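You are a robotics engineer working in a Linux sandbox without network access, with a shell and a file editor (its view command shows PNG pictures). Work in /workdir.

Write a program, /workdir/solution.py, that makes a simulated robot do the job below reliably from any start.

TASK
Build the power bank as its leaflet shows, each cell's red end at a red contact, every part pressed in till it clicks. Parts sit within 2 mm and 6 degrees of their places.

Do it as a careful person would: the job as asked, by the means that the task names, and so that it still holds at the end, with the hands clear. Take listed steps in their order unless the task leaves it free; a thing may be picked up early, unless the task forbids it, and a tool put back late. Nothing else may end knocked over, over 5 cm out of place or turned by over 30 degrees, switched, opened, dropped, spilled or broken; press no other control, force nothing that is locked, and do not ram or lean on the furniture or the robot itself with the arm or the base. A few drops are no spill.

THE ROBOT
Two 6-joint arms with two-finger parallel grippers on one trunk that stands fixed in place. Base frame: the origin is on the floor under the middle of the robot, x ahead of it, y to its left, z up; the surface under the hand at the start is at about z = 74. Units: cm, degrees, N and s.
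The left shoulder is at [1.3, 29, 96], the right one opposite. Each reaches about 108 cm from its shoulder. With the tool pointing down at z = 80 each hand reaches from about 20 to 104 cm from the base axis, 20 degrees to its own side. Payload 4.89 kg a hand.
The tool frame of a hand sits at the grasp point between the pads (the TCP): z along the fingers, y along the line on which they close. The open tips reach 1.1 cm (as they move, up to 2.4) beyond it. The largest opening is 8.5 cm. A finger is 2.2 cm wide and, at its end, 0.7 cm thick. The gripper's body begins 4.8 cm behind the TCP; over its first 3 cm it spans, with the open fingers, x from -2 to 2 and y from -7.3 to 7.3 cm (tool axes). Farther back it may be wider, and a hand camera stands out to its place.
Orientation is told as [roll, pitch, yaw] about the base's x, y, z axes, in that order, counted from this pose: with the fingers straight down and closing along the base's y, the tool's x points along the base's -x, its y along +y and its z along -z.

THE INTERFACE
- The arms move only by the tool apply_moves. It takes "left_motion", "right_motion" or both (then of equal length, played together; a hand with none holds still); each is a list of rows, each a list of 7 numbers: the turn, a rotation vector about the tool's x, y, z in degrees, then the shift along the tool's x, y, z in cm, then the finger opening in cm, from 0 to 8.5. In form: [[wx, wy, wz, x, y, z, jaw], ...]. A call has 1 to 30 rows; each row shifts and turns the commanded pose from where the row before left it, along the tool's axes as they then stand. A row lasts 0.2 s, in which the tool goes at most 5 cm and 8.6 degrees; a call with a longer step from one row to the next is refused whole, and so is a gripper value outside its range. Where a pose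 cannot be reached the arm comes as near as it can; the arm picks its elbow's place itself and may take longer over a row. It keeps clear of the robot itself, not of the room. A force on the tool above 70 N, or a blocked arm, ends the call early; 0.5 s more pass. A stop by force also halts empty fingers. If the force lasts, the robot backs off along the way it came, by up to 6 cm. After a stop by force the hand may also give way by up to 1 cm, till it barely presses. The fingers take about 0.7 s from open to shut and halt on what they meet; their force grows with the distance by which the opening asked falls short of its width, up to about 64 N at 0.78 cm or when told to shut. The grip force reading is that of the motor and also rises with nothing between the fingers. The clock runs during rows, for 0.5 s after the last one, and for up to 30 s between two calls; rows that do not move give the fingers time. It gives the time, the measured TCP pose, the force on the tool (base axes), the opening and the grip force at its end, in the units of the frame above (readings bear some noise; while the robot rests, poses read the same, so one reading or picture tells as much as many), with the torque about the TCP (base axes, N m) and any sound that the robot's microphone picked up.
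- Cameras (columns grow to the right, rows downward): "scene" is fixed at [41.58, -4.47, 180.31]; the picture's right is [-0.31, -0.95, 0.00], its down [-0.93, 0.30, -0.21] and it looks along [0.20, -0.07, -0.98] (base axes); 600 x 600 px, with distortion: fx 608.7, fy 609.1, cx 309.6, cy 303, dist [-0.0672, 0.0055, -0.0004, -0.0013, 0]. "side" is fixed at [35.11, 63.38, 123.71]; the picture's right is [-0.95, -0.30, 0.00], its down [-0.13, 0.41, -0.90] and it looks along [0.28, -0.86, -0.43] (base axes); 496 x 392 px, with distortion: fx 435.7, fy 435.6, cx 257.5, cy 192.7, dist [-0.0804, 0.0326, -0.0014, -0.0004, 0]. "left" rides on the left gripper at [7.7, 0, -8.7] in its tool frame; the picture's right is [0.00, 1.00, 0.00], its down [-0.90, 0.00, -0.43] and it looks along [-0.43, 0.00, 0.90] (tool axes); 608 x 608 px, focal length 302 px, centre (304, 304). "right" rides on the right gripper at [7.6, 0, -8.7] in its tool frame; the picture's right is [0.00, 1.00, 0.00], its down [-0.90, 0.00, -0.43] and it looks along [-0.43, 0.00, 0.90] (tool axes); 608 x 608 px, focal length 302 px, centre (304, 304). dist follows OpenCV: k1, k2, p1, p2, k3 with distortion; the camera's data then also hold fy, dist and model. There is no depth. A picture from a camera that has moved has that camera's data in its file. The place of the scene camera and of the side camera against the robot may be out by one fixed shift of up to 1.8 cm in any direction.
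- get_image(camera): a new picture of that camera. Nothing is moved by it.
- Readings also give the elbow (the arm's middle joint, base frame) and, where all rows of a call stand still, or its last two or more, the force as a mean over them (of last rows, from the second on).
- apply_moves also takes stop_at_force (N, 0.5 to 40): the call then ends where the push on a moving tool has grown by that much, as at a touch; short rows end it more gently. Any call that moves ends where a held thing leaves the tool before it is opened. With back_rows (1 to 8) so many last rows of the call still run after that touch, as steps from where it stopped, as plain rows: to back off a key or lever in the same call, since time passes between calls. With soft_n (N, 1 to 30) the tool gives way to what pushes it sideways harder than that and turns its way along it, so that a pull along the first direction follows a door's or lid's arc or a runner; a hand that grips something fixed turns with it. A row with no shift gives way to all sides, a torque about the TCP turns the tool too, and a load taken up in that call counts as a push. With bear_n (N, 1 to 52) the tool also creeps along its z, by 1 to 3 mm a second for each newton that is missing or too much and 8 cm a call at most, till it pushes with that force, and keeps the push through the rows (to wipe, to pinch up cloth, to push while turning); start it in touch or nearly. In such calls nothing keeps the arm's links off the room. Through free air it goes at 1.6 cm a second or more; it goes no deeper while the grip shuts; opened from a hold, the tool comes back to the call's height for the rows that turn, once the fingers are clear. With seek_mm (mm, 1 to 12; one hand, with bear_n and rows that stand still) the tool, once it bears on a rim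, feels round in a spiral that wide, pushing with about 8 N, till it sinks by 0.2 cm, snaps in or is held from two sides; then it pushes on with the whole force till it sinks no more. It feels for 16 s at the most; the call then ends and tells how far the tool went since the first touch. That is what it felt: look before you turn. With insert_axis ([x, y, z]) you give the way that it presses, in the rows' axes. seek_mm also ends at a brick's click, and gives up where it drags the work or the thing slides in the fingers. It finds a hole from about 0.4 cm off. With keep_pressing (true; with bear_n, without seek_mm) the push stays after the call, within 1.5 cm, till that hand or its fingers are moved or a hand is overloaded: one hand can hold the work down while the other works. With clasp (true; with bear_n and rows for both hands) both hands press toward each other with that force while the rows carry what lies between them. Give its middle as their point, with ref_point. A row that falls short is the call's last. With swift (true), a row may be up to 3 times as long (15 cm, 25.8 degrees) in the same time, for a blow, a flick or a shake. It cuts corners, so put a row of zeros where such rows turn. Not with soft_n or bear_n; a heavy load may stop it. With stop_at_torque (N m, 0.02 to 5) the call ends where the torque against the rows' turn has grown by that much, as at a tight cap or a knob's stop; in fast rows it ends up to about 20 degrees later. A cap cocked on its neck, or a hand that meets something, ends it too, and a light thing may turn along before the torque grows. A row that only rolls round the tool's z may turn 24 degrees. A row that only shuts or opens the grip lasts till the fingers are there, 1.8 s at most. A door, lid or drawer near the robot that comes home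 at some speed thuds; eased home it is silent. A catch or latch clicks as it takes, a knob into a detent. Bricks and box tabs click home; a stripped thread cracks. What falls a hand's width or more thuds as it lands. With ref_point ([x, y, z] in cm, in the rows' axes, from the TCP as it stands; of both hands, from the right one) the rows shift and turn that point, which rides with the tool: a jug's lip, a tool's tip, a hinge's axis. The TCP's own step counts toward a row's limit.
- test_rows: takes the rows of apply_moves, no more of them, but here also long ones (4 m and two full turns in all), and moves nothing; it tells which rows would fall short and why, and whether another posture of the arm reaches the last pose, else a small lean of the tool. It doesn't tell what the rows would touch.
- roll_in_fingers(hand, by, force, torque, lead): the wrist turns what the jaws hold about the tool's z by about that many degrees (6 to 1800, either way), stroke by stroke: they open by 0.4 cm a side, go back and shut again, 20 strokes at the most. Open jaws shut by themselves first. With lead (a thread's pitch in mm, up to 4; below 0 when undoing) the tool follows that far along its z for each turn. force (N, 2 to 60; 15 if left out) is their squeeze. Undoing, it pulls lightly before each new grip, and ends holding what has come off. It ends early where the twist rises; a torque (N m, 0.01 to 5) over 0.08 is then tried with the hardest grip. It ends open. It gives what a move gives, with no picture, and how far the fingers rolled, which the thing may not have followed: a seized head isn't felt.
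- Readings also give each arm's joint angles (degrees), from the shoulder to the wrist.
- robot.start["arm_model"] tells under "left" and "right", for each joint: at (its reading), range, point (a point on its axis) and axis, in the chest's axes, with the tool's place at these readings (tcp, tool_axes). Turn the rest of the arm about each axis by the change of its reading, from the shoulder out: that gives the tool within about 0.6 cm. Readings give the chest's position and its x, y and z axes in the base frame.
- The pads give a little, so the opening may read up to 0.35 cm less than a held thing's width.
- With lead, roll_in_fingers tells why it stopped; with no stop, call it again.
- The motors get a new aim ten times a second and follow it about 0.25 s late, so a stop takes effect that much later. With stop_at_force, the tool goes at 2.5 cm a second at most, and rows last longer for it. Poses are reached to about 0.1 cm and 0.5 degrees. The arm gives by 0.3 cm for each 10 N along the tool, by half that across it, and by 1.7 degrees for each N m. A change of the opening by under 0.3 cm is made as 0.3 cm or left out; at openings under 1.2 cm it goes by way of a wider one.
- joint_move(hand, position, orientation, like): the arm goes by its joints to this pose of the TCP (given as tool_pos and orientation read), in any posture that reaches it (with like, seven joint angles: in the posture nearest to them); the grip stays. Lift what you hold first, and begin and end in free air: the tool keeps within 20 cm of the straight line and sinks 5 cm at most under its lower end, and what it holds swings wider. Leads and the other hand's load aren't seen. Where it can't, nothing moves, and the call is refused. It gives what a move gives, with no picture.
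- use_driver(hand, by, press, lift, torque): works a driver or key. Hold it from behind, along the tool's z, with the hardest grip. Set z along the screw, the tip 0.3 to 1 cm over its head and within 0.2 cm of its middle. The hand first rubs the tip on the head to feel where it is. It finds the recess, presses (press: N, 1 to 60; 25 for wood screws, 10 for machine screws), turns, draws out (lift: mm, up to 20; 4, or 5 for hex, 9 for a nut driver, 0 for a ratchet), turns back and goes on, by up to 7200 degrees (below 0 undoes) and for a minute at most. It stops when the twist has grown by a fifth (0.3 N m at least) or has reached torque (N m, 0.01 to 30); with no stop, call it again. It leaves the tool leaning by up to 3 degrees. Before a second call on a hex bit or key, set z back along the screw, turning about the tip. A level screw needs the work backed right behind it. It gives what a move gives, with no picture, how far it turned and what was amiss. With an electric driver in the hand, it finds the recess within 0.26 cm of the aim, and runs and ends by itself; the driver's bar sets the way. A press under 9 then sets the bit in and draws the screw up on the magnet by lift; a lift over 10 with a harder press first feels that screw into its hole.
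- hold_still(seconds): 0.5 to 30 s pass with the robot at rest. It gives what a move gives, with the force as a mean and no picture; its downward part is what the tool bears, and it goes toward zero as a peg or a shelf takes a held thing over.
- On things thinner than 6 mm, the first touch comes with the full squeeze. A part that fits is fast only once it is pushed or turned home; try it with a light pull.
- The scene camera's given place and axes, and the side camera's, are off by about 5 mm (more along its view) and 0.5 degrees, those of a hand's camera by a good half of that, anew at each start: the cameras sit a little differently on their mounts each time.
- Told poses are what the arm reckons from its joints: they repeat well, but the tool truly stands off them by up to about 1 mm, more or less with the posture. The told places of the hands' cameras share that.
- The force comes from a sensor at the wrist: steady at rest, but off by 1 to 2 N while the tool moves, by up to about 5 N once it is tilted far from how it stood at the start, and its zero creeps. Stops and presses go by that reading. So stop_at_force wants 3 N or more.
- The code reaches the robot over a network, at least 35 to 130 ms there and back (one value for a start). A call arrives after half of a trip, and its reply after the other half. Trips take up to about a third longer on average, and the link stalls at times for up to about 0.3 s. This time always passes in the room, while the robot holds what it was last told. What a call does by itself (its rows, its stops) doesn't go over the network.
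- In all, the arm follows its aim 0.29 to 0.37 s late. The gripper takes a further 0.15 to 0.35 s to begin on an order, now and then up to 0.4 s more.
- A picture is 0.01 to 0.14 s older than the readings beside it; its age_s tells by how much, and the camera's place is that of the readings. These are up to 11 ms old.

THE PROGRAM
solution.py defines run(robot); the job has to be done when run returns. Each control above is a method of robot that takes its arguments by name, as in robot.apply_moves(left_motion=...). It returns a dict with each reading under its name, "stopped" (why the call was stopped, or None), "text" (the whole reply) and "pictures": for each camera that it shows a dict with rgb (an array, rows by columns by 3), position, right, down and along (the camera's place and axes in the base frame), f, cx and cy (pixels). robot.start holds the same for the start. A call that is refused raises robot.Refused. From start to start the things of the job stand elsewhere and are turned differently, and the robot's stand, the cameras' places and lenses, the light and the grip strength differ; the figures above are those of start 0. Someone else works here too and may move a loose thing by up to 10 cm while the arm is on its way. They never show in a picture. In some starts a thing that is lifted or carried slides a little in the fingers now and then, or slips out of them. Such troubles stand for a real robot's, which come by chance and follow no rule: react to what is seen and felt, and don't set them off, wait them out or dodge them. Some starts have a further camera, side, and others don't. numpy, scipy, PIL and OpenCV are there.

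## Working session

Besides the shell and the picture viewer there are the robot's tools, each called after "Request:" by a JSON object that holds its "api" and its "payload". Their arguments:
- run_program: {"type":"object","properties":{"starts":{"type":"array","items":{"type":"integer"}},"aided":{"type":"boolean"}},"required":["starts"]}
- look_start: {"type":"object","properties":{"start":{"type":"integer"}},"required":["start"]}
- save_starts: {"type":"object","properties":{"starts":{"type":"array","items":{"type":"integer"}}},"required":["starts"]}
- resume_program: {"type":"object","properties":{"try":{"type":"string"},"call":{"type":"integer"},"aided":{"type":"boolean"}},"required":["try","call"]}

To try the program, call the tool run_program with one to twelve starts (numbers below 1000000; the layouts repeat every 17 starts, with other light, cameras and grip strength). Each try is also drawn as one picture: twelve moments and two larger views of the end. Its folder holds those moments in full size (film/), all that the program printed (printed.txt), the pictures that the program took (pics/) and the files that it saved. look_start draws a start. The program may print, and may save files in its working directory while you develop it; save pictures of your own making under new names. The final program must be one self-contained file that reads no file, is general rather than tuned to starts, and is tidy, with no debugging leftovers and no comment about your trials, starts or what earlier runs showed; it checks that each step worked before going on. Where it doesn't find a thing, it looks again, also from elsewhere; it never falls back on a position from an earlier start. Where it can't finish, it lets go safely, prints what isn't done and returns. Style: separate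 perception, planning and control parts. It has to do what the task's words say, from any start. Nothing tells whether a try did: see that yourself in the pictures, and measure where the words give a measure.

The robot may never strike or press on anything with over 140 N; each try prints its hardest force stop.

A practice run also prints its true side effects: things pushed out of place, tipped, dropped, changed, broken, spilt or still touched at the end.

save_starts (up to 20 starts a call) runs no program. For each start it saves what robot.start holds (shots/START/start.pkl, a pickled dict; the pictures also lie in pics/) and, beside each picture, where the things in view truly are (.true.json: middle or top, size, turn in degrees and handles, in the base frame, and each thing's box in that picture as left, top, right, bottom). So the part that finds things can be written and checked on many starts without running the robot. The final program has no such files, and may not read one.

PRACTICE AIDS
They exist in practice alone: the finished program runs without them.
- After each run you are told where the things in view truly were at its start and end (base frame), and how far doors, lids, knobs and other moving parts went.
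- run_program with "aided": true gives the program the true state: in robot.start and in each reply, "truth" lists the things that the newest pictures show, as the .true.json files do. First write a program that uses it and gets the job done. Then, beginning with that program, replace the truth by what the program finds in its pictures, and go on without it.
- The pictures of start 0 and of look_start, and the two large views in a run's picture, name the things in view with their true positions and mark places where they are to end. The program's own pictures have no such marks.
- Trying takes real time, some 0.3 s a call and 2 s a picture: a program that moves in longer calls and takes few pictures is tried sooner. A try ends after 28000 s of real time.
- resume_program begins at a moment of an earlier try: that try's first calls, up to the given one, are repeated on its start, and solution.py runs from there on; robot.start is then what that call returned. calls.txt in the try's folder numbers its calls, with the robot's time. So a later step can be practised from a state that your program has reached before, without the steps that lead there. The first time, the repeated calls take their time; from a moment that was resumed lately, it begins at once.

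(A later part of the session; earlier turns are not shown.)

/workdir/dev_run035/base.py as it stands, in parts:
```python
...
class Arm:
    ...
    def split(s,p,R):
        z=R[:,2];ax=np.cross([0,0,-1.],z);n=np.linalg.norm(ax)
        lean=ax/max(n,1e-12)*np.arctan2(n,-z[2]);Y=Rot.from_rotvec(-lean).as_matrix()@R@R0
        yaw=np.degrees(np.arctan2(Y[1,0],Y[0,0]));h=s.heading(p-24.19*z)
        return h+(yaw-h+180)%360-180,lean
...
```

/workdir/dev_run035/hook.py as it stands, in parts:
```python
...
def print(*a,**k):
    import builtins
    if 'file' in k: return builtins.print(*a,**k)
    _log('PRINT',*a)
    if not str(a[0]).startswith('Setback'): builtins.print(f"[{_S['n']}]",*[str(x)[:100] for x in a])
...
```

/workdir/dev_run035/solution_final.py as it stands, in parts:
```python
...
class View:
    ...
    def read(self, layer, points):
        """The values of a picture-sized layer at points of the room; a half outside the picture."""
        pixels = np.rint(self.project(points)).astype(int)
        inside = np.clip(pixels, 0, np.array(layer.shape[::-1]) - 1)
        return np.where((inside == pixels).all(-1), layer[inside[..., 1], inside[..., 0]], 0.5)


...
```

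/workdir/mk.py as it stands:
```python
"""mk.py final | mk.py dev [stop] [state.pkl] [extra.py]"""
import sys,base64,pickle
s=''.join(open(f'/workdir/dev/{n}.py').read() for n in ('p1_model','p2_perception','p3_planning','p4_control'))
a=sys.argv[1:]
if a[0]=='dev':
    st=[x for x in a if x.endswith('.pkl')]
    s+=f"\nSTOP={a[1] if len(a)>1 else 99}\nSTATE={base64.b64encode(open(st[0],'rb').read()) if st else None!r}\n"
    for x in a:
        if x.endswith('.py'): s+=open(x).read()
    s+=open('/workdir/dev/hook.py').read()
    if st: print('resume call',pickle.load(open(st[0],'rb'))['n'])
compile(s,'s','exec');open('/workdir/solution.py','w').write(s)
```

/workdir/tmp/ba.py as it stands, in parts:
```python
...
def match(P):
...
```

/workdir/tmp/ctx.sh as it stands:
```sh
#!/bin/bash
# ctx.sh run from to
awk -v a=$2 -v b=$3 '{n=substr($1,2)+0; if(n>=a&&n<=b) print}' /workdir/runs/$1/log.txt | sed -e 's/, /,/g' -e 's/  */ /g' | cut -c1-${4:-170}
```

```bash
cd /workdir && cat tmp/cells.py | cut -c1-220; bash tmp/ctx.sh 037_start116 340 358 170
```

```text
import re,glob,numpy as np,sys
R=[]
for d in sorted(glob.glob('/workdir/runs/*')):
    if int(d[14:17])<int(sys.argv[1]): continue
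    try: L=open(d+'/log.txt').read().split('\n')
    except: continue
    k=None
    for i,l in enumerate(L):
        if '=====' in l: k=l.split()[2];first=True
        m=re.match(r'\[(\d+)\] +fit cell \[(\d+), (\d+)\] \((.*?),(.*?),(.*?)\) y(\S+) p(\S+) r\S+ \[.*?\] err \[(.*?)\] \S+ tilt (\d+)',l)
        if m and 'shell' in L[i+1] and 'fit' in L[i+1] and first:
            b=re.search(r'\((.*?),(.*?),(.*?)\) y(\S+)',L[i+1]);bx,by,bz,byaw=map(float,b.groups());x,y,z=map(float,m.groups()[3:6]);a=np.radians(byaw)
            u=(x-bx)*np.cos(a)+(y-by)*np.sin(a);v=-(x-bx)*np.sin(a)+(y-by)*np.cos(a);k_=int(k)
            u-=1.35 if u>-2 else -5.76;v-=1.11*np.sign(v);h=z-bz-(1.18 if k_<4 else 2.08)
            out='?';F=0;n=0
            for l2 in L[i+2:i+30]:
                if 'snap' in l2: out='click';break
                if 'PRINT' in l2 or 'fit cell' in l2: out='NO';break
            R.append((d[14:],m[1],k_,u,v,h,float(m[8]),int(m[10]),out));first=False
import collections
print(len(R),collections.Counter(r[-1] for r in R))
A=np.array([r[3:7] for r in R]);ok=np.array([r[-1]=='click' for r in R])
for lo,hi in ((-20,-6),(-6,-4.5),(-4.5,-3),(-3,-1.5),(-1.5,0),(0,1.5),(1.5,3),(3,4.5),(4.5,6),(6,20)):
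    s=(A[:,3]>lo)&(A[:,3]<=hi)
    if s.any(): print(lo,hi,s.sum(),'ok',ok[s].sum(),'u %.2f..%.2f'%(A[s,0].min(),A[s,0].max()),'h %.2f..%.2f'%(A[s,2].min(),A[s,2].max()))
for r in R:
    if r[-1]!='click' or abs(r[6])>4.4: print(r[0],r[1],r[2],'u%.2f v%.2f h%.2f p%.1f t%d'%r[3:8],r[8])
[340] r 3 [84.15,1.38,77.07] [-0.2,0.1,-0.3] tip 0.72 F [0.1,-0.1,1.3] w 1.8 16.8 
[341] r 3 [84.19,1.38,78.54] [-0.2,0.1,-0.3] tip 2.19 F [-0.4,0.3,-0.8] w 1.8 16.0 
[342] r 15 [51.39,-12.89,81.54] [0.1,0.0,-90.8] tip 5.19 F [0.5,0.6,-0.5] w 1.8 16.3 
[343] fit cell [343] (51.40,-13.02,79.48) y-90.7 p2.3 r0.1 [0.57] err [ 0. -0.12 -0.22] 0.3 tilt 14 inhand (0.13,0.01,-2.06) y0.1 p2.3 r0.0
[343] fit grey middle shell [343] (44.92,-9.90,75.20) y-90.6 p0.0 r0.1 [0.83] err [ 0.02 -0. -0.01] 0.4 tilt 0 
[343] fit grey middle shell [343] (44.92,-9.90,75.20) y-90.6 p0.0 r0.1 [0.83] err [ 0.02 -0. -0.01] 0.4 tilt 0 
[344] r 3 [46.0,-11.02,81.59] [-0.1,-2.2,-90.8] tip 5.24 F [0.3,-0.3,-0.2] w 1.8 16.6 
[345] r 2 [46.03,-10.99,80.85] [-0.1,-2.2,-90.8] tip 4.50 F [-0.3,-0.2,0.5] w 1.8 16.4 
[346] r 1 [46.0,-11.0,80.64] [-0.1,-2.2,-90.8] tip 4.29 F [-0.7,-0.2,0.6] w 1.8 16.6 
[347] r 1 [46.03,-11.0,80.43] [-0.1,-2.2,-90.8] tip 4.08 F [-0.6,-0.5,-0.1] w 1.8 16.6 
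[348] r 2 [46.03,-11.0,80.44] [-0.1,-2.2,-90.8] tip 4.09 F [-0.9,-0.7,0.2] w 1.8 15.9 
[349] r 3 [46.02,-11.0,80.4] [-0.1,-2.2,-90.8] tip 4.05 F [-0.1,-0.1,0.3] w 1.8 16.6 
[350] r 3 [46.01,-11.01,80.42] [-0.1,-2.2,-90.8] tip 4.07 F [-0.6,-0.6,-0.1] w 1.8 16.7 
[351] r 3 [46.01,-11.01,80.39] [-0.1,-2.2,-90.8] tip 4.04 F [-0.5,-0.2,-0.5] w 1.8 16.4 
[352] r 3 [46.01,-11.05,80.44] [-0.1,-2.2,-90.8] tip 4.09 F [-0.3,0.0,0.1] w 1.8 16.4 
[353] r 3 [46.01,-11.05,80.44] [-0.1,-2.2,-90.8] tip 4.10 F [-0.4,0.1,0.6] w 2.2 0.2 
[354] r 4 [45.95,-10.98,82.94] [-0.1,-2.2,-90.8] tip 6.60 F [-0.6,-0.7,-0.8] w 2.2 0.1 
[356] r 3 [51.33,-12.97,83.45] [-0.1,-2.2,-90.8] tip 7.11 F [-0.8,-0.3,0.7] w 2.2 0.3 
[357] fit cell [355,357] (45.99,-11.22,78.01) y-90.9 p6.9 r-0.0 [0.78 0.77] err [-0.01 0.08 0.01] 0.1 tilt 15 
[357] fit grey middle shell [355,357] (44.90,-9.87,75.23) y-90.6 p-0.0 r0.0 [0.83 0.83] err [0. 0.03 0.02] 0.4 tilt 0 
[357] PRINT Setback: the cell lies aslant in its bay
[358] l 2 [73.96,37.99,109.96] [0.1,-0.1,-0.1] tip 33.67 F [-0.4,-0.5,-0.2] w 2.99 0.1 
```

```bash
cd /workdir/tmp && cat > cells2.py <<'E'
import re,glob,numpy as np,sys
R=[]
for d in sorted(glob.glob('/workdir/runs/03[57]*')):
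    L=open(d+'/log.txt').read().split('\n');ih=None
    for i,l in enumerate(L):
        if '=====' in l: k=l.split()[2];first=True
        if 'SEIZE cell' in l:
            pre=[x for x in L[i-3:i] if 'fit cell' in x]
            m=re.search(r'\((.*?),(.*?),(.*?)\) y(\S+) p(\S+) r\S+ \[(.*?)\] err \[(.*?)\]',pre[-1]) if pre else None
            pk=(float(m[3]),float(m[5]),float(m[7].split()[2])) if m else (0,0,0)
        m=re.match(r'\[(\d+)\] +fit cell \[(\d+)\] \((.*?)\) y(\S+) p(\S+) r\S+ \[(.*?)\] err \[(.*?)\] \S+ tilt (\d+) inhand \((.*?),(.*?),(.*?)\) y\S+ p(\S+)',l)
        if m:
            e=np.array(m[7].split(),float);b=re.search(r'err \[(.*?)\]',L[i+1]);be=np.array(b[1].split(),float) if b else np.zeros(3)
            ih=(int(m[1]),float(m[6]),-e[1],e[2],-be[1],float(m[9]),float(m[11]),float(m[12]));side=L[i-1].split()[1]
        m=re.match(r'\[(\d+)\] +fit cell \[(\d+), (\d+)\] \((.*?),(.*?),(.*?)\) y(\S+) p(\S+) r\S+ \[.*?\] err \[(.*?)\] \S+ tilt (\d+)',l)
        if m and 'shell' in L[i+1] and 'fit' in L[i+1] and ih:
            R.append((d[14:],k,side,*ih,float(m[8]),*pk));ih=None
A=np.array([r[4:] for r in R]);print(len(R))
g=abs(A[:,1])<0.6
print('sup eu ez bu ihx ihz ihp slant pickz pickp pickez');print(np.round(np.median(A[g],0),3));print(np.round(A[g].std(0),3))
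for r in R:
    if abs(r[11])>3.6: print(r[0],r[1],r[2],r[3],'sup%.2f eu%.2f ez%.2f bu%.2f ih(%.2f,%.2f,p%.1f) slant %.1f pick z%.2f p%.1f ez%.2f'%r[4:])
du=A[:,3]-A[:,1]
for lo,hi in zip([-.6,-.12,-.08,-.04,0,.04,.08,.12],[-.12,-.08,-.04,0,.04,.08,.12,.6]):
    s=(du>lo)&(du<=hi);print(lo,hi,s.sum(),'slant>4',(A[s,7]>4).sum(),'<-4',(A[s,7]<-4).sum())
for name,s in (('lower',np.array([int(r[1])<4 for r in R])),('upper',np.array([int(r[1])>4 for r in R]))):
    print(name,s.sum(),'du',np.round(np.mean(du[s&g]),3),np.round(np.std(du[s&g]),3),'bu',np.round(A[s&g,3].mean(),3),np.round(A[s&g,3].std(),3),'eu',np.round(A[s&g,1].mean(),3),np.round(A[s&g,1].std(),3),(A[s,7]>4).sum(),(A[s,7]<-4).sum())
E
python3 cells2.py
```

```text
174
sup eu ez bu ihx ihz ihp slant pickz pickp pickez
[ 6.200e-01 -5.000e-02  4.000e-02  0.000e+00 -2.000e-02 -2.060e+00
 -3.000e-01 -1.000e-01  7.539e+01 -1.000e-01  4.000e-02]
[ 0.029  0.049  0.053  0.044  0.048  0.041  0.43   1.691 18.955  1.309
  0.047]
035_start43 9 l 352 sup0.58 eu-0.14 ez0.10 bu0.01 ih(-0.04,-2.08,p-1.7) slant -4.7 pick z75.18 p-3.5 ez0.08
035_start45 9 l 360 sup0.67 eu-0.05 ez0.05 bu-0.01 ih(-0.00,-2.04,p0.7) slant -3.8 pick z75.22 p-6.1 ez0.02
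035_start46 7 r 289 sup0.62 eu1.67 ez4.38 bu-0.03 ih(0.09,-1.95,p-0.7) slant 4.9 pick z75.47 p-0.6 ez0.07
035_start48 2 l 143 sup0.61 eu-0.10 ez0.07 bu-0.01 ih(0.02,-2.15,p-0.3) slant -3.8 pick z74.98 p-0.3 ez0.08
035_start48 7 r 298 sup0.69 eu1.67 ez4.23 bu0.06 ih(-0.01,-2.17,p3.2) slant 7.3 pick z74.89 p3.5 ez-0.01
035_start48 7 r 363 sup0.69 eu1.62 ez4.25 bu0.00 ih(0.00,-2.08,p0.5) slant -3.7 pick z0.00 p0.0 ez0.00
037_start110 9 l 369 sup0.62 eu-0.05 ez0.04 bu-0.03 ih(-0.04,-2.09,p-0.7) slant 3.7 pick z74.93 p-0.7 ez0.03
037_start111 3 l 165 sup0.61 eu1.61 ez2.75 bu0.01 ih(-0.02,-2.04,p-0.8) slant 4.2 pick z75.49 p-0.8 ez0.09
037_start111 3 l 227 sup0.64 eu1.59 ez2.74 bu-0.02 ih(0.04,-2.10,p-0.7) slant 3.7 pick z0.00 p0.0 ez0.00
037_start113 6 r 261 sup0.67 eu1.72 ez3.63 bu0.09 ih(-0.03,-2.12,p-0.2) slant -4.3 pick z75.43 p0.5 ez0.03
037_start113 6 r 294 sup0.68 eu1.56 ez3.77 bu0.01 ih(0.03,-2.03,p0.2) slant -3.8 pick z0.00 p0.0 ez0.00
037_start113 9 l 384 sup0.66 eu-0.17 ez0.18 bu0.02 ih(-0.12,-2.04,p-0.0) slant -4.1 pick z75.30 p-4.9 ez0.10
037_start114 3 l 162 sup0.62 eu-0.02 ez0.01 bu0.08 ih(0.06,-2.02,p-0.7) slant 3.8 pick z75.46 p-0.3 ez0.06
037_start116 6 r 279 sup0.70 eu-0.04 ez0.00 bu-0.01 ih(-0.05,-2.12,p0.2) slant 4.6 pick z75.47 p0.2 ez0.07
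037_start116 7 r 343 sup0.57 eu0.12 ez-0.22 bu0.00 ih(0.13,-2.06,p2.3) slant 6.9 pick z75.14 p3.2 ez-0.16
037_start116 9 l 472 sup0.64 eu-0.13 ez-0.02 bu-0.05 ih(-0.04,-2.09,p0.3) slant -5.1 pick z74.83 p-0.0 ez-0.07
037_start117 8 r 359 sup0.65 eu1.76 ez4.35 bu0.13 ih(-0.03,-2.07,p-0.2) slant 4.0 pick z0.00 p0.0 ez0.00
037_start118 8 r 316 sup0.61 eu1.65 ez2.32 bu-0.07 ih(0.02,-2.09,p-0.3) slant 4.9 pick z74.99 p-0.7 ez0.09
037_start121 2 l 134 sup0.62 eu-0.03 ez0.05 bu0.06 ih(-0.02,-2.03,p-0.3) slant 4.2 pick z75.44 p-0.3 ez0.04
037_start121 2 l 175 sup0.63 eu-0.02 ez-0.06 bu0.06 ih(0.04,-2.19,p2.3) slant 7.0 pick z0.00 p0.0 ez0.00
037_start121 6 r 329 sup0.62 eu1.68 ez3.77 bu-0.00 ih(-0.04,-2.10,p-0.2) slant -4.2 pick z75.42 p0.4 ez0.02
-0.6 -0.12 1 slant>4 1 <-4 0
-0.12 -0.08 0 slant>4 0 <-4 0
-0.08 -0.04 1 slant>4 0 <-4 0
-0.04 0 12 slant>4 0 <-4 0
0 0.04 37 slant>4 1 <-4 0
0.04 0.08 55 slant>4 1 <-4 1
0.08 0.12 26 slant>4 1 <-4 0
0.12 0.6 15 slant>4 0 <-4 2
lower 83 du 0.058 0.039 bu 0.008 0.039 eu -0.05 0.044 3 0
upper 91 du 0.065 0.051 bu 0.003 0.049 eu -0.062 0.054 5 5
```

```bash
cd /workdir; cat dev/i2.py; python3 mk.py dev 99 dev/i2.py
```

```text
CAP=2300
FORCE=0.2
SKIP=330
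def INJECT(k):
    if not isinstance(k,int): return 0
    r=np.random.default_rng(int(abs(_S['b'].scene.bank[0,3])*1e5)+k).random()
    return 0 if LEAFLET[k].part is CELL else int(r<0.5) if k<6 else 1+int(r<0.35)
```

Request:
{"api": "run_program", "payload": {"starts": [122,123,124,125,126,127,128,129], "aided": true}}

```text
start 122: the program ran to its end; ended at 1350 s after 882 calls; force stops 0; side effects: none; picture: runs/038_start122/film.png
truly, at the start (base frame, cm): white bottom shell middle [54.3, -17.1, 74.7], turned 55.0 degrees; grey middle shell middle [49.2, -39.1, 75.2], turned 46.0 degrees; torch module middle [69.5, -7.3, 75.7], turned -98.0 degrees; green control board middle [72.3, -12.7, 75.8], turned -84.0 degrees; charge display middle [75.1, -7.3, 75.7], turned -80.0 degrees; red blade fuse middle [75.1, -17.7, 75.4], turned -90.0 degrees; red blade fuse middle [69.5, -17.7, 75.4], turned -90.0 degrees; teal top cover middle [76.2, -40.3, 74.6], turned -95.0 degrees; smoked window pane middle [75.1, -24.3, 75.4], turned -97.0 degrees; orange power button middle [48.6, -3.8, 74.6], turned -50.0 degrees; green lithium cell middle [40.2, 0.6, 74.9], turned -88.0 degrees; green lithium cell middle [62.1, 19.9, 74.9], turned -139.0 degrees; green lithium cell middle [65.9, 11.7, 75.4], turned -90.0 degrees; green lithium cell middle [82.7, 15.4, 74.9], turned 2.0 degrees; green lithium cell middle [57.5, 2.3, 75.4], turned 90.0 degrees; green lithium cell middle [61.7, 2.3, 75.4], turned -90.0 degrees
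truly, at the end (base frame, cm): white bottom shell middle [56.2, -16.0, 74.7], turned -90.0 degrees; grey middle shell middle [56.2, -16.0, 76.4], turned -90.0 degrees; torch module middle [56.1, -23.3, 74.7], turned -91.0 degrees; green control board middle [56.1, -23.4, 76.9], turned -92.0 degrees; charge display middle [55.5, -23.4, 77.6], turned -91.0 degrees; teal top cover middle [56.2, -16.0, 78.0], turned -90.0 degrees; smoked window pane middle [55.5, -23.4, 78.6], turned -91.0 degrees; orange power button middle [57.6, -23.5, 78.6], turned -102.0 degrees; green lithium cell middle [55.1, -10.3, 75.2], turned -90.0 degrees; green lithium cell middle [55.1, -10.3, 77.3], turned -90.0 degrees; green lithium cell middle [57.3, -17.4, 77.3], turned -91.0 degrees; green lithium cell middle [57.3, -10.3, 77.3], turned -91.0 degrees; green lithium cell middle [55.0, -17.4, 75.1], turned -91.0 degrees; green lithium cell middle [57.3, -17.4, 75.2], turned -90.0 degrees; green lithium cell middle [55.0, -17.4, 77.3], turned -90.0 degrees; green lithium cell middle [57.3, -10.3, 75.2], turned -90.0 degrees
[882] The power bank is built; every part clicked in.

start 123: the program ran to its end; ended at 1188 s after 637 calls; force stops 0; side effects: none; picture: runs/038_start123/film.png
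truly, at the start (base frame, cm): white bottom shell middle [58.5, -13.2, 74.7], turned -13.0 degrees; grey middle shell middle [43.0, -18.7, 75.2], turned 100.0 degrees; torch module middle [73.4, -9.4, 75.7], turned -98.0 degrees; green control board middle [76.2, -14.8, 75.8], turned -84.0 degrees; charge display middle [79.0, -9.4, 75.7], turned -80.0 degrees; red blade fuse middle [79.0, -19.8, 75.4], turned -90.0 degrees; red blade fuse middle [73.4, -19.8, 75.4], turned -90.0 degrees; teal top cover middle [69.2, -49.8, 74.6], turned -16.0 degrees; smoked window pane middle [79.0, -26.4, 75.4], turned -97.0 degrees; orange power button middle [66.6, -27.1, 74.6], turned -59.0 degrees; green lithium cell middle [53.6, 11.2, 74.9], turned 96.0 degrees; green lithium cell middle [66.7, 11.7, 75.4], turned 90.0 degrees; green lithium cell middle [63.7, 18.7, 74.9], turned 20.0 degrees; green lithium cell middle [80.0, 11.3, 75.2], turned -164.0 degrees; green lithium cell middle [49.7, -3.0, 74.9], turned 141.0 degrees; green lithium cell middle [66.7, 0.6, 75.4], turned 93.0 degrees
truly, at the end (base frame, cm): white bottom shell middle [55.9, -20.2, 74.7], turned -88.0 degrees; grey middle shell middle [47.8, -20.4, 75.2], turned -88.0 degrees; torch module middle [56.1, -27.5, 74.7], turned -88.0 degrees; green control board middle [76.2, -14.8, 75.8], turned -84.0 degrees; charge display middle [79.0, -9.4, 75.7], turned -80.0 degrees; red blade fuse middle [79.0, -19.8, 75.4], turned -90.0 degrees; red blade fuse middle [73.4, -19.8, 75.4], turned -90.0 degrees; teal top cover middle [69.2, -49.8, 74.6], turned -16.0 degrees; smoked window pane middle [79.0, -26.4, 75.4], turned -97.0 degrees; orange power button middle [66.6, -27.1, 74.6], turned -59.0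 degrees; green lithium cell middle [53.6, 11.2, 74.9], turned 96.0 degrees; green lithium cell middle [66.6, 11.7, 75.4], turned 90.0 degrees; green lithium cell middle [63.7, 18.7, 74.9], turned 20.0 degrees; green lithium cell middle [80.0, 11.3, 75.2], turned -164.0 degrees; green lithium cell middle [57.0, -21.6, 75.2], turned -88.0 degrees; green lithium cell middle [54.8, -21.7, 75.2], turned -88.0 degrees
[636] FAILED 5 grey middle shell 
[636] Giving up: dev
[637] Not fitted: grey middle shell, cell, cell, cell, cell, control board, fuse, fuse, display, top cover

start 124: the program ran to its end; ended at 2281 s after 1289 calls; force stops 0; side effects: none; picture: runs/038_start124/film.png
truly, at the start (base frame, cm): white bottom shell middle [63.1, -20.4, 74.7], turned 180.0 degrees; grey middle shell middle [64.7, -32.2, 75.2], turned -8.0 degrees; torch module middle [79.5, -12.3, 75.7], turned -98.0 degrees; green control board middle [82.3, -17.7, 75.8], turned -84.0 degrees; charge display middle [85.1, -12.3, 75.7], turned -80.0 degrees; red blade fuse middle [85.1, -22.7, 75.4], turned -90.0 degrees; red blade fuse middle [79.5, -22.7, 75.4], turned -90.0 degrees; teal top cover middle [78.7, -47.1, 74.6], turned -100.0 degrees; smoked window pane middle [85.1, -29.3, 75.4], turned -97.0 degrees; orange power button middle [75.1, -21.9, 74.6], turned 36.0 degrees; green lithium cell middle [53.3, -10.2, 74.9], turned -75.0 degrees; green lithium cell middle [69.4, 6.5, 75.4], turned -13.0 degrees; green lithium cell middle [75.9, 6.7, 75.4], turned -90.0 degrees; green lithium cell middle [80.1, 6.7, 75.4], turned -90.0 degrees; green lithium cell middle [67.5, -2.7, 75.4], turned 90.0 degrees; green lithium cell middle [67.1, -11.9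, 74.9], turned -37.0 degrees
truly, at the end (base frame, cm): white bottom shell middle [44.3, -10.2, 74.7], turned -88.0 degrees; grey middle shell middle [44.3, -10.2, 76.4], turned -88.0 degrees; torch module middle [44.6, -17.5, 74.7], turned -88.0 degrees; green control board middle [44.6, -17.7, 76.9], turned -87.0 degrees; charge display middle [44.0, -17.7, 77.6], turned -88.0 degrees; red blade fuse middle [80.3, -18.4, 74.7], turned 102.0 degrees; red blade fuse middle [43.6, -15.7, 77.2], turned 92.0 degrees; teal top cover middle [44.3, -10.2, 78.0], turned -88.0 degrees; smoked window pane middle [44.0, -17.7, 78.6], turned -88.0 degrees; orange power button middle [46.1, -17.6, 78.6], turned 100.0 degrees; green lithium cell middle [43.2, -11.7, 75.2], turned -88.0 degrees; green lithium cell middle [45.2, -4.5, 75.2], turned -88.0 degrees; green lithium cell middle [43.2, -11.7, 77.3], turned -88.0 degrees; green lithium cell middle [43.0, -4.6, 77.2], turned -88.0 degrees; green lithium cell middle [43.0, -4.6, 75.2], turned -88.0 degrees; green lithium cell middle [45.5, -11.6, 75.2], turned -88.0 degrees
[916] FAILED 12 fuse 
[1289] The power bank is built; every part clicked in.

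start 125: the program ran to its end; ended at 1640 s after 1038 calls; force stops 0; side effects: none; picture: runs/038_start125/film.png
truly, at the start (base frame, cm): white bottom shell middle [50.2, -25.3, 74.7], turned -26.0 degrees; grey middle shell middle [42.1, -40.1, 75.2], turned -8.0 degrees; torch module middle [69.5, -17.3, 75.7], turned -98.0 degrees; green control board middle [72.3, -22.7, 75.8], turned -84.0 degrees; charge display middle [75.1, -17.3, 75.7], turned -80.0 degrees; red blade fuse middle [75.1, -27.7, 75.4], turned -90.0 degrees; red blade fuse middle [69.5, -27.7, 75.4], turned -90.0 degrees; teal top cover middle [64.5, -54.9, 74.6], turned -100.0 degrees; smoked window pane middle [75.1, -34.3, 75.4], turned -97.0 degrees; orange power button middle [56.1, -11.0, 75.1], turned -81.0 degrees; green lithium cell middle [42.0, 4.2, 74.9], turned 51.0 degrees; green lithium cell middle [56.9, 9.8, 74.9], turned -51.0 degrees; green lithium cell middle [65.9, 1.7, 75.4], turned -90.0 degrees; green lithium cell middle [80.3, 4.9, 74.9], turned 70.0 degrees; green lithium cell middle [48.0, -10.9, 74.9], turned 129.0 degrees; green lithium cell middle [61.7, -7.7, 75.4], turned -90.0 degrees
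truly, at the end (base frame, cm): white bottom shell middle [37.8, -15.0, 74.7], turned -91.0 degrees; grey middle shell middle [37.8, -15.0, 76.4], turned -91.0 degrees; torch module middle [37.7, -22.3, 74.7], turned -91.0 degrees; green control board middle [37.7, -22.4, 76.9], turned -92.0 degrees; charge display middle [37.1, -22.4, 77.6], turned -91.0 degrees; red blade fuse middle [38.6, -20.5, 77.2], turned -89.0 degrees; red blade fuse middle [36.8, -20.4, 77.2], turned -91.0 degrees; teal top cover middle [33.9, -15.2, 76.4], turned -89.0 degrees; smoked window pane middle [75.0, -34.3, 75.4], turned -96.0 degrees; orange power button middle [56.1, -11.0, 75.1], turned -81.0 degrees; green lithium cell middle [38.9, -16.4, 75.2], turned -91.0 degrees; green lithium cell middle [39.0, -9.3, 75.2], turned -91.0 degrees; green lithium cell middle [36.6, -16.3, 77.3], turned -90.0 degrees; green lithium cell middle [39.0, -9.3, 77.3], turned -91.0 degrees; green lithium cell middle [36.6, -16.3, 75.2], turned -91.0 degrees; green lithium cell middle [36.8, -9.2, 75.2], turned -91.0 degrees
[1032] FAILED 14 top cover 
[1037] Giving up: dev
[1038] Not fitted: top cover, window pane, power button

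start 126: the program ran to its end; ended at 1416 s after 855 calls; force stops 0; side effects: none; picture: runs/038_start126/film.png
truly, at the start (base frame, cm): white bottom shell middle [50.4, -8.1, 74.7], turned 93.0 degrees; grey middle shell middle [62.8, -33.5, 75.2], turned 116.0 degrees; torch module middle [74.5, -7.3, 75.7], turned -98.0 degrees; green control board middle [77.3, -12.7, 75.8], turned -84.0 degrees; charge display middle [80.1, -7.3, 75.7], turned -80.0 degrees; red blade fuse middle [80.1, -17.7, 75.4], turned -90.0 degrees; red blade fuse middle [74.5, -17.7, 75.4], turned -90.0 degrees; teal top cover middle [77.9, -44.8, 74.6], turned -120.0 degrees; smoked window pane middle [80.1, -24.3, 75.4], turned -97.0 degrees; orange power button middle [42.1, -20.9, 74.6], turned 111.0 degrees; green lithium cell middle [57.1, 9.9, 75.2], turned -27.0 degrees; green lithium cell middle [67.8, 20.6, 74.9], turned -153.0 degrees; green lithium cell middle [70.9, 11.7, 75.4], turned -90.0 degrees; green lithium cell middle [79.8, 20.0, 74.9], turned -159.0 degrees; green lithium cell middle [61.0, 3.1, 75.4], turned 3.0 degrees; green lithium cell middle [66.7, 2.3, 75.4], turned -90.0 degrees
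truly, at the end (base frame, cm): white bottom shell middle [44.6, -5.8, 74.7], turned -90.0 degrees; grey middle shell middle [44.6, -5.8, 76.4], turned -90.0 degrees; torch module middle [44.7, -13.1, 74.7], turned -90.0 degrees; green control board middle [44.7, -13.2, 76.9], turned -90.0 degrees; charge display middle [44.1, -13.2, 77.6], turned -90.0 degrees; teal top cover middle [44.6, -5.8, 78.0], turned -90.0 degrees; smoked window pane middle [44.1, -13.2, 78.6], turned -90.0 degrees; orange power button middle [46.2, -13.2, 78.6], turned 135.0 degrees; green lithium cell middle [45.8, -7.2, 75.2], turned -89.0 degrees; green lithium cell middle [45.8, -7.2, 77.3], turned -90.0 degrees; green lithium cell middle [45.7, -0.1, 75.2], turned -90.0 degrees; green lithium cell middle [45.7, -0.1, 77.3], turned -89.0 degrees; green lithium cell middle [43.5, -7.2, 75.1], turned -89.0 degrees; green lithium cell middle [43.5, -0.1, 75.2], turned -90.0 degrees; green lithium cell middle [43.5, -7.2, 77.3], turned -90.0 degrees; green lithium cell middle [43.5, -0.1, 77.3], turned -90.0 degrees
[855] The power bank is built; every part clicked in.

start 127: the program ran to its end; ended at 2224 s after 1266 calls; force stops 0; side effects: none; picture: runs/038_start127/film.png
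truly, at the start (base frame, cm): white bottom shell middle [51.3, -16.4, 74.7], turned -135.0 degrees; grey middle shell middle [46.1, -36.0, 75.2], turned -45.0 degrees; torch module middle [74.5, -7.3, 75.7], turned -98.0 degrees; green control board middle [77.3, -12.7, 75.8], turned -84.0 degrees; charge display middle [80.1, -7.3, 75.7], turned -80.0 degrees; red blade fuse middle [74.5, -17.7, 75.4], turned -90.0 degrees; teal top cover middle [68.7, -40.6, 74.6], turned 62.0 degrees; smoked window pane middle [80.1, -24.3, 75.4], turned -97.0 degrees; orange power button middle [63.3, -27.2, 74.6], turned -19.0 degrees; green lithium cell middle [50.1, 9.1, 74.9], turned 3.0 degrees; green lithium cell middle [66.7, 11.7, 75.4], turned 90.0 degrees; green lithium cell middle [72.4, 20.7, 74.9], turned 155.0 degrees; green lithium cell middle [84.7, 13.9, 74.9], turned -10.0 degrees; green lithium cell middle [58.3, 6.6, 75.3], turned -175.0 degrees; green lithium cell middle [66.7, 2.3, 75.4], turned -90.0 degrees; green lithium cell middle [70.9, 2.3, 75.4], turned 90.0 degrees
truly, at the end (base frame, cm): white bottom shell middle [51.1, -9.8, 74.7], turned -90.0 degrees; grey middle shell middle [51.1, -9.8, 76.4], turned -90.0 degrees; torch module middle [51.1, -17.1, 74.7], turned -90.0 degrees; green control board middle [51.1, -17.3, 76.9], turned -90.0 degrees; charge display middle [50.5, -17.3, 77.6], turned -90.0 degrees; teal top cover middle [51.1, -9.8, 78.0], turned -90.0 degrees; smoked window pane middle [50.5, -17.3, 78.6], turned -90.0 degrees; orange power button middle [52.6, -17.3, 78.6], turned -45.0 degrees; green lithium cell middle [52.2, -4.1, 77.2], turned -90.0 degrees; green lithium cell middle [52.2, -4.1, 75.2], turned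 -90.0 degrees; green lithium cell middle [50.0, -4.1, 77.3], turned -90.0 degrees; green lithium cell middle [52.2, -11.2, 77.3], turned -90.0 degrees; green lithium cell middle [50.0, -11.2, 75.1], turned -90.0 degrees; green lithium cell middle [52.2, -11.2, 75.2], turned -90.0 degrees; green lithium cell middle [50.0, -4.1, 75.2], turned -90.0 degrees; green lithium cell middle [50.0, -11.2, 77.3], turned -91.0 degrees
[912] FAILED 12 fuse 
[1266] The power bank is built; every part clicked in.

start 128: the program ran to its end; ended at 1597 s after 999 calls; force stops 0; side effects: none; picture: runs/038_start128/film.png
truly, at the start (base frame, cm): white bottom shell middle [51.2, -12.0, 74.7], turned -82.0 degrees; grey middle shell middle [51.4, -41.8, 75.2], turned -119.0 degrees; torch module middle [71.8, -15.1, 75.7], turned -91.0 degrees; green control board middle [75.2, -20.2, 75.8], turned -77.0 degrees; charge display middle [77.4, -14.5, 75.7], turned -73.0 degrees; red blade fuse middle [78.6, -24.8, 75.4], turned -83.0 degrees; red blade fuse middle [73.0, -25.4, 75.4], turned -83.0 degrees; teal top cover middle [71.0, -49.4, 74.6], turned -174.0 degrees; smoked window pane middle [79.4, -31.3, 75.4], turned -90.0 degrees; orange power button middle [65.9, -6.2, 74.6], turned 176.0 degrees; green lithium cell middle [46.2, 6.8, 74.9], turned 34.0 degrees; green lithium cell middle [66.2, 19.7, 75.1], turned -94.0 degrees; green lithium cell middle [70.9, 11.7, 75.4], turned -90.0 degrees; green lithium cell middle [75.1, 11.7, 75.4], turned -90.0 degrees; green lithium cell middle [54.1, 6.3, 74.9], turned -78.0 degrees; green lithium cell middle [66.7, 2.3, 75.4], turned -90.0 degrees
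truly, at the end (base frame, cm): white bottom shell middle [44.8, -10.6, 74.7], turned -90.0 degrees; grey middle shell middle [44.8, -10.6, 76.4], turned -91.0 degrees; torch module middle [44.7, -17.9, 74.7], turned -90.0 degrees; green control board middle [44.7, -18.1, 76.9], turned -91.0 degrees; charge display middle [44.1, -18.1, 77.6], turned -90.0 degrees; red blade fuse middle [45.7, -16.1, 77.2], turned 90.0 degrees; red blade fuse middle [43.9, -16.1, 77.2], turned -90.0 degrees; teal top cover middle [44.8, -10.6, 78.0], turned -91.0 degrees; smoked window pane middle [44.1, -18.1, 78.6], turned -90.0 degrees; orange power button middle [46.2, -18.1, 78.6], turned 176.0 degrees; green lithium cell middle [43.7, -12.0, 75.1], turned -91.0 degrees; green lithium cell middle [46.0, -4.9, 77.3], turned -91.0 degrees; green lithium cell middle [46.0, -4.9, 75.1], turned -91.0 degrees; green lithium cell middle [43.8, -4.9, 77.2], turned -91.0 degrees; green lithium cell middle [45.9, -12.0, 75.2], turned -90.0 degrees; green lithium cell middle [43.7, -4.9, 75.1], turned -91.0 degrees
[999] The power bank is built; every part clicked in.

start 129: the program ran to its end; ended at 2349 s after 1300 calls; force stops 0; side effects: none; picture: runs/038_start129/film.png
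truly, at the start (base frame, cm): white bottom shell middle [56.2, -26.5, 74.7], turned -88.0 degrees; grey middle shell middle [47.3, -29.1, 75.2], turned 102.0 degrees; torch module middle [67.7, -8.7, 75.7], turned -95.0 degrees; green control board middle [70.8, -14.0, 75.8], turned -81.0 degrees; charge display middle [73.3, -8.4, 75.7], turned -77.0 degrees; red blade fuse middle [73.8, -18.8, 75.4], turned -87.0 degrees; red blade fuse middle [68.3, -19.1, 75.4], turned -87.0 degrees; teal top cover middle [78.3, -46.8, 74.6], turned -5.0 degrees; smoked window pane middle [74.2, -25.4, 75.4], turned -94.0 degrees; orange power button middle [79.3, -19.3, 74.6], turned -102.0 degrees; green lithium cell middle [50.1, 3.3, 74.9], turned -37.0 degrees; green lithium cell middle [59.7, 13.9, 75.4], turned -104.0 degrees; green lithium cell middle [65.9, 11.7, 75.4], turned -90.0 degrees; green lithium cell middle [79.8, 11.2, 74.9], turned 75.0 degrees; green lithium cell middle [48.8, -5.6, 74.9], turned -15.0 degrees; green lithium cell middle [61.7, 2.3, 75.4], turned -90.0 degrees
truly, at the end (base frame, cm): white bottom shell middle [37.8, -0.5, 74.7], turned -92.0 degrees; grey middle shell middle [37.8, -0.5, 76.4], turned -92.0 degrees; torch module middle [37.6, -7.8, 74.7], turned -91.0 degrees; green control board middle [37.6, -8.0, 76.9], turned -92.0 degrees; charge display middle [55.2, -12.2, 74.5], turned 135.0 degrees; teal top cover middle [37.8, -0.5, 78.0], turned -92.0 degrees; smoked window pane middle [37.0, -7.9, 78.6], turned -92.0 degrees; orange power button middle [39.1, -8.0, 78.6], turned -51.0 degrees; green lithium cell middle [38.9, -1.9, 75.2], turned -92.0 degrees; green lithium cell middle [36.8, 5.2, 75.2], turned -92.0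 degrees; green lithium cell middle [36.6, -1.9, 77.3], turned -92.0 degrees; green lithium cell middle [39.1, 5.2, 77.3], turned -91.0 degrees; green lithium cell middle [36.6, -1.9, 75.2], turned -91.0 degrees; green lithium cell middle [39.1, 5.2, 75.2], turned -92.0 degrees; green lithium cell middle [38.9, -1.9, 77.3], turned -92.0 degrees; green lithium cell middle [36.8, 5.2, 77.2], turned -92.0 degrees
[1083] FAILED 13 display 
[1300] The power bank is built; every part clicked in.
```

```bash
cd /workdir; python3 tmp/ev2.py 038 | grep -E "==|FAILED|^ *(5 grey|12 fuse|13 disp|14 top)" | awk 'length>330 || /==/' | cut -c1-1000
```

```text
== 038_start122
== 038_start123
== 038_start124
 12 fuse [585-921]: 593:INJ 610:F0.5(80.6,-22.4,75.)t77/180e0.4 621:topple[,0.2,-1.7] F0.4(80.6,-22.9,74.6)t68/90e0.6 635:"right arm stopped: stopped in row 2 (right hand): fo" F1.0(81.1,-23.4,74.7)t71/90e0.1 663:slide[-0.3,5.,] F0.5(80.4,-19.4,74.7)t75/90e0.5 677:"something is in way of fingers at fuse" F0.7(80.8,-19.7,74.6)t70/90e0.1 696:"right arm stopped: stopped in row 3 (right hand): fo" F0.9(80.8,-19.6,74.7)t70/90e0.1 723:slide[-0.2,3.,] F0.6(80.6,-17.5,74.6)t58/90e0.1 735:"right arm stopped: stopped in row 3 (right hand): fo" F1.0(80.6,-17.5,74.7)t67/90e0.0 752:"right arm stopped: stopped in row 3 (right hand): fo" F1.0(80.7,-17.5,74.6)t73/90e0.1 778:slide[,0.,-3.] F0.5(80.2,-19.6,74.7)t66/90e0.5 793:"something is in way of fingers at fuse" F0.4(80.1,-19.6,74.7)t64/90e0.6 812:"right arm stopped: stopped in row 2 (right hand): fo" F1.0(80.6,-20.,74.7)t70/90e0.1 840:slide[,0.1,-3.,] ...+9
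== 038_start125
== 038_start126
== 038_start127
 12 fuse [581-917]: 588:INJ 607:F1.1(52.5,-15.8,77.6)t87/88e0.1 607:slide- 607:"fingers can't get at fuse" F1.1(52.5,-15.8,77.6)t87/88e0.1 624:slide- 624:"fingers can't get at fuse" F1.2(52.6,-15.8,77.5)t87/88e0.1 641:slide- 641:slide- 641:"fingers can't get at fuse" F1.1(52.6,-15.8,77.5)t86/88e0.1 658:slide- 658:"fingers can't get at fuse" F1.1(52.5,-15.8,77.5)t85/88e0.1 675:slide- 675:"fingers can't get at fuse" F1.1(52.6,-15.8,77.5)t87/88e0.1 692:slide- 692:slide- 692:"fingers can't get at fuse" F1.1(52.6,-15.8,77.5)t87/88e0.1 709:slide- 709:"fingers can't get at fuse" F1.1(52.6,-15.8,77.6)t87/88e0.1 ...+38
== 038_start128
== 038_start129
 13 display [752-1088]: 759:INJ 779:F0.7(71.,-10.6,75.2)t148/180e0.3 782:"left arm stopped: stopped in row 2 (left hand): forc" F0.9(82.8,-17.1,79.9)t123/180e14.3 806:"fingers did not close on display" F0.6(71.,-10.6,75.1)t151/180e0.3 824:"right arm stopped: stopped in row 3 (right hand): fo" F0.7(71.,-10.5,75.2)t152/180e0.3 849:slide[-2.1,2.1] F0.7(69.5,-9.,75.1)t151/180e0.3 863:"right arm stopped: stopped in row 3 (right hand): fo" F0.7(69.4,-9.1,75.2)t150/180e0.3 885:"something is in way of fingers at display" F0.7(69.5,-8.9,75.1)t147/180e0.3 906:"left arm stopped: stopped in row 2 (left hand): forc" F0.7(69.4,-8.9,75.1)t147/180e0.3 926:"right arm stopped: stopped in row 2 (right hand): fo" F0.7(69.5,-9.1,75.2)t152/180e0.3 946:"right arm stopped: stopped in row 3 (right hand): fo" F0.7(69.4,-8.9,75.3)t150/180e0.4 975:slide[-3.6,3.5] F0.8(66.,-5.3,75.2)t151/180e0.3 989:"right arm stopped: stopped in row 3 (right hand): fo" F0.8(66.1,-5.5,75.2)t157/180e0.3 1011:aside55 ...+6
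```

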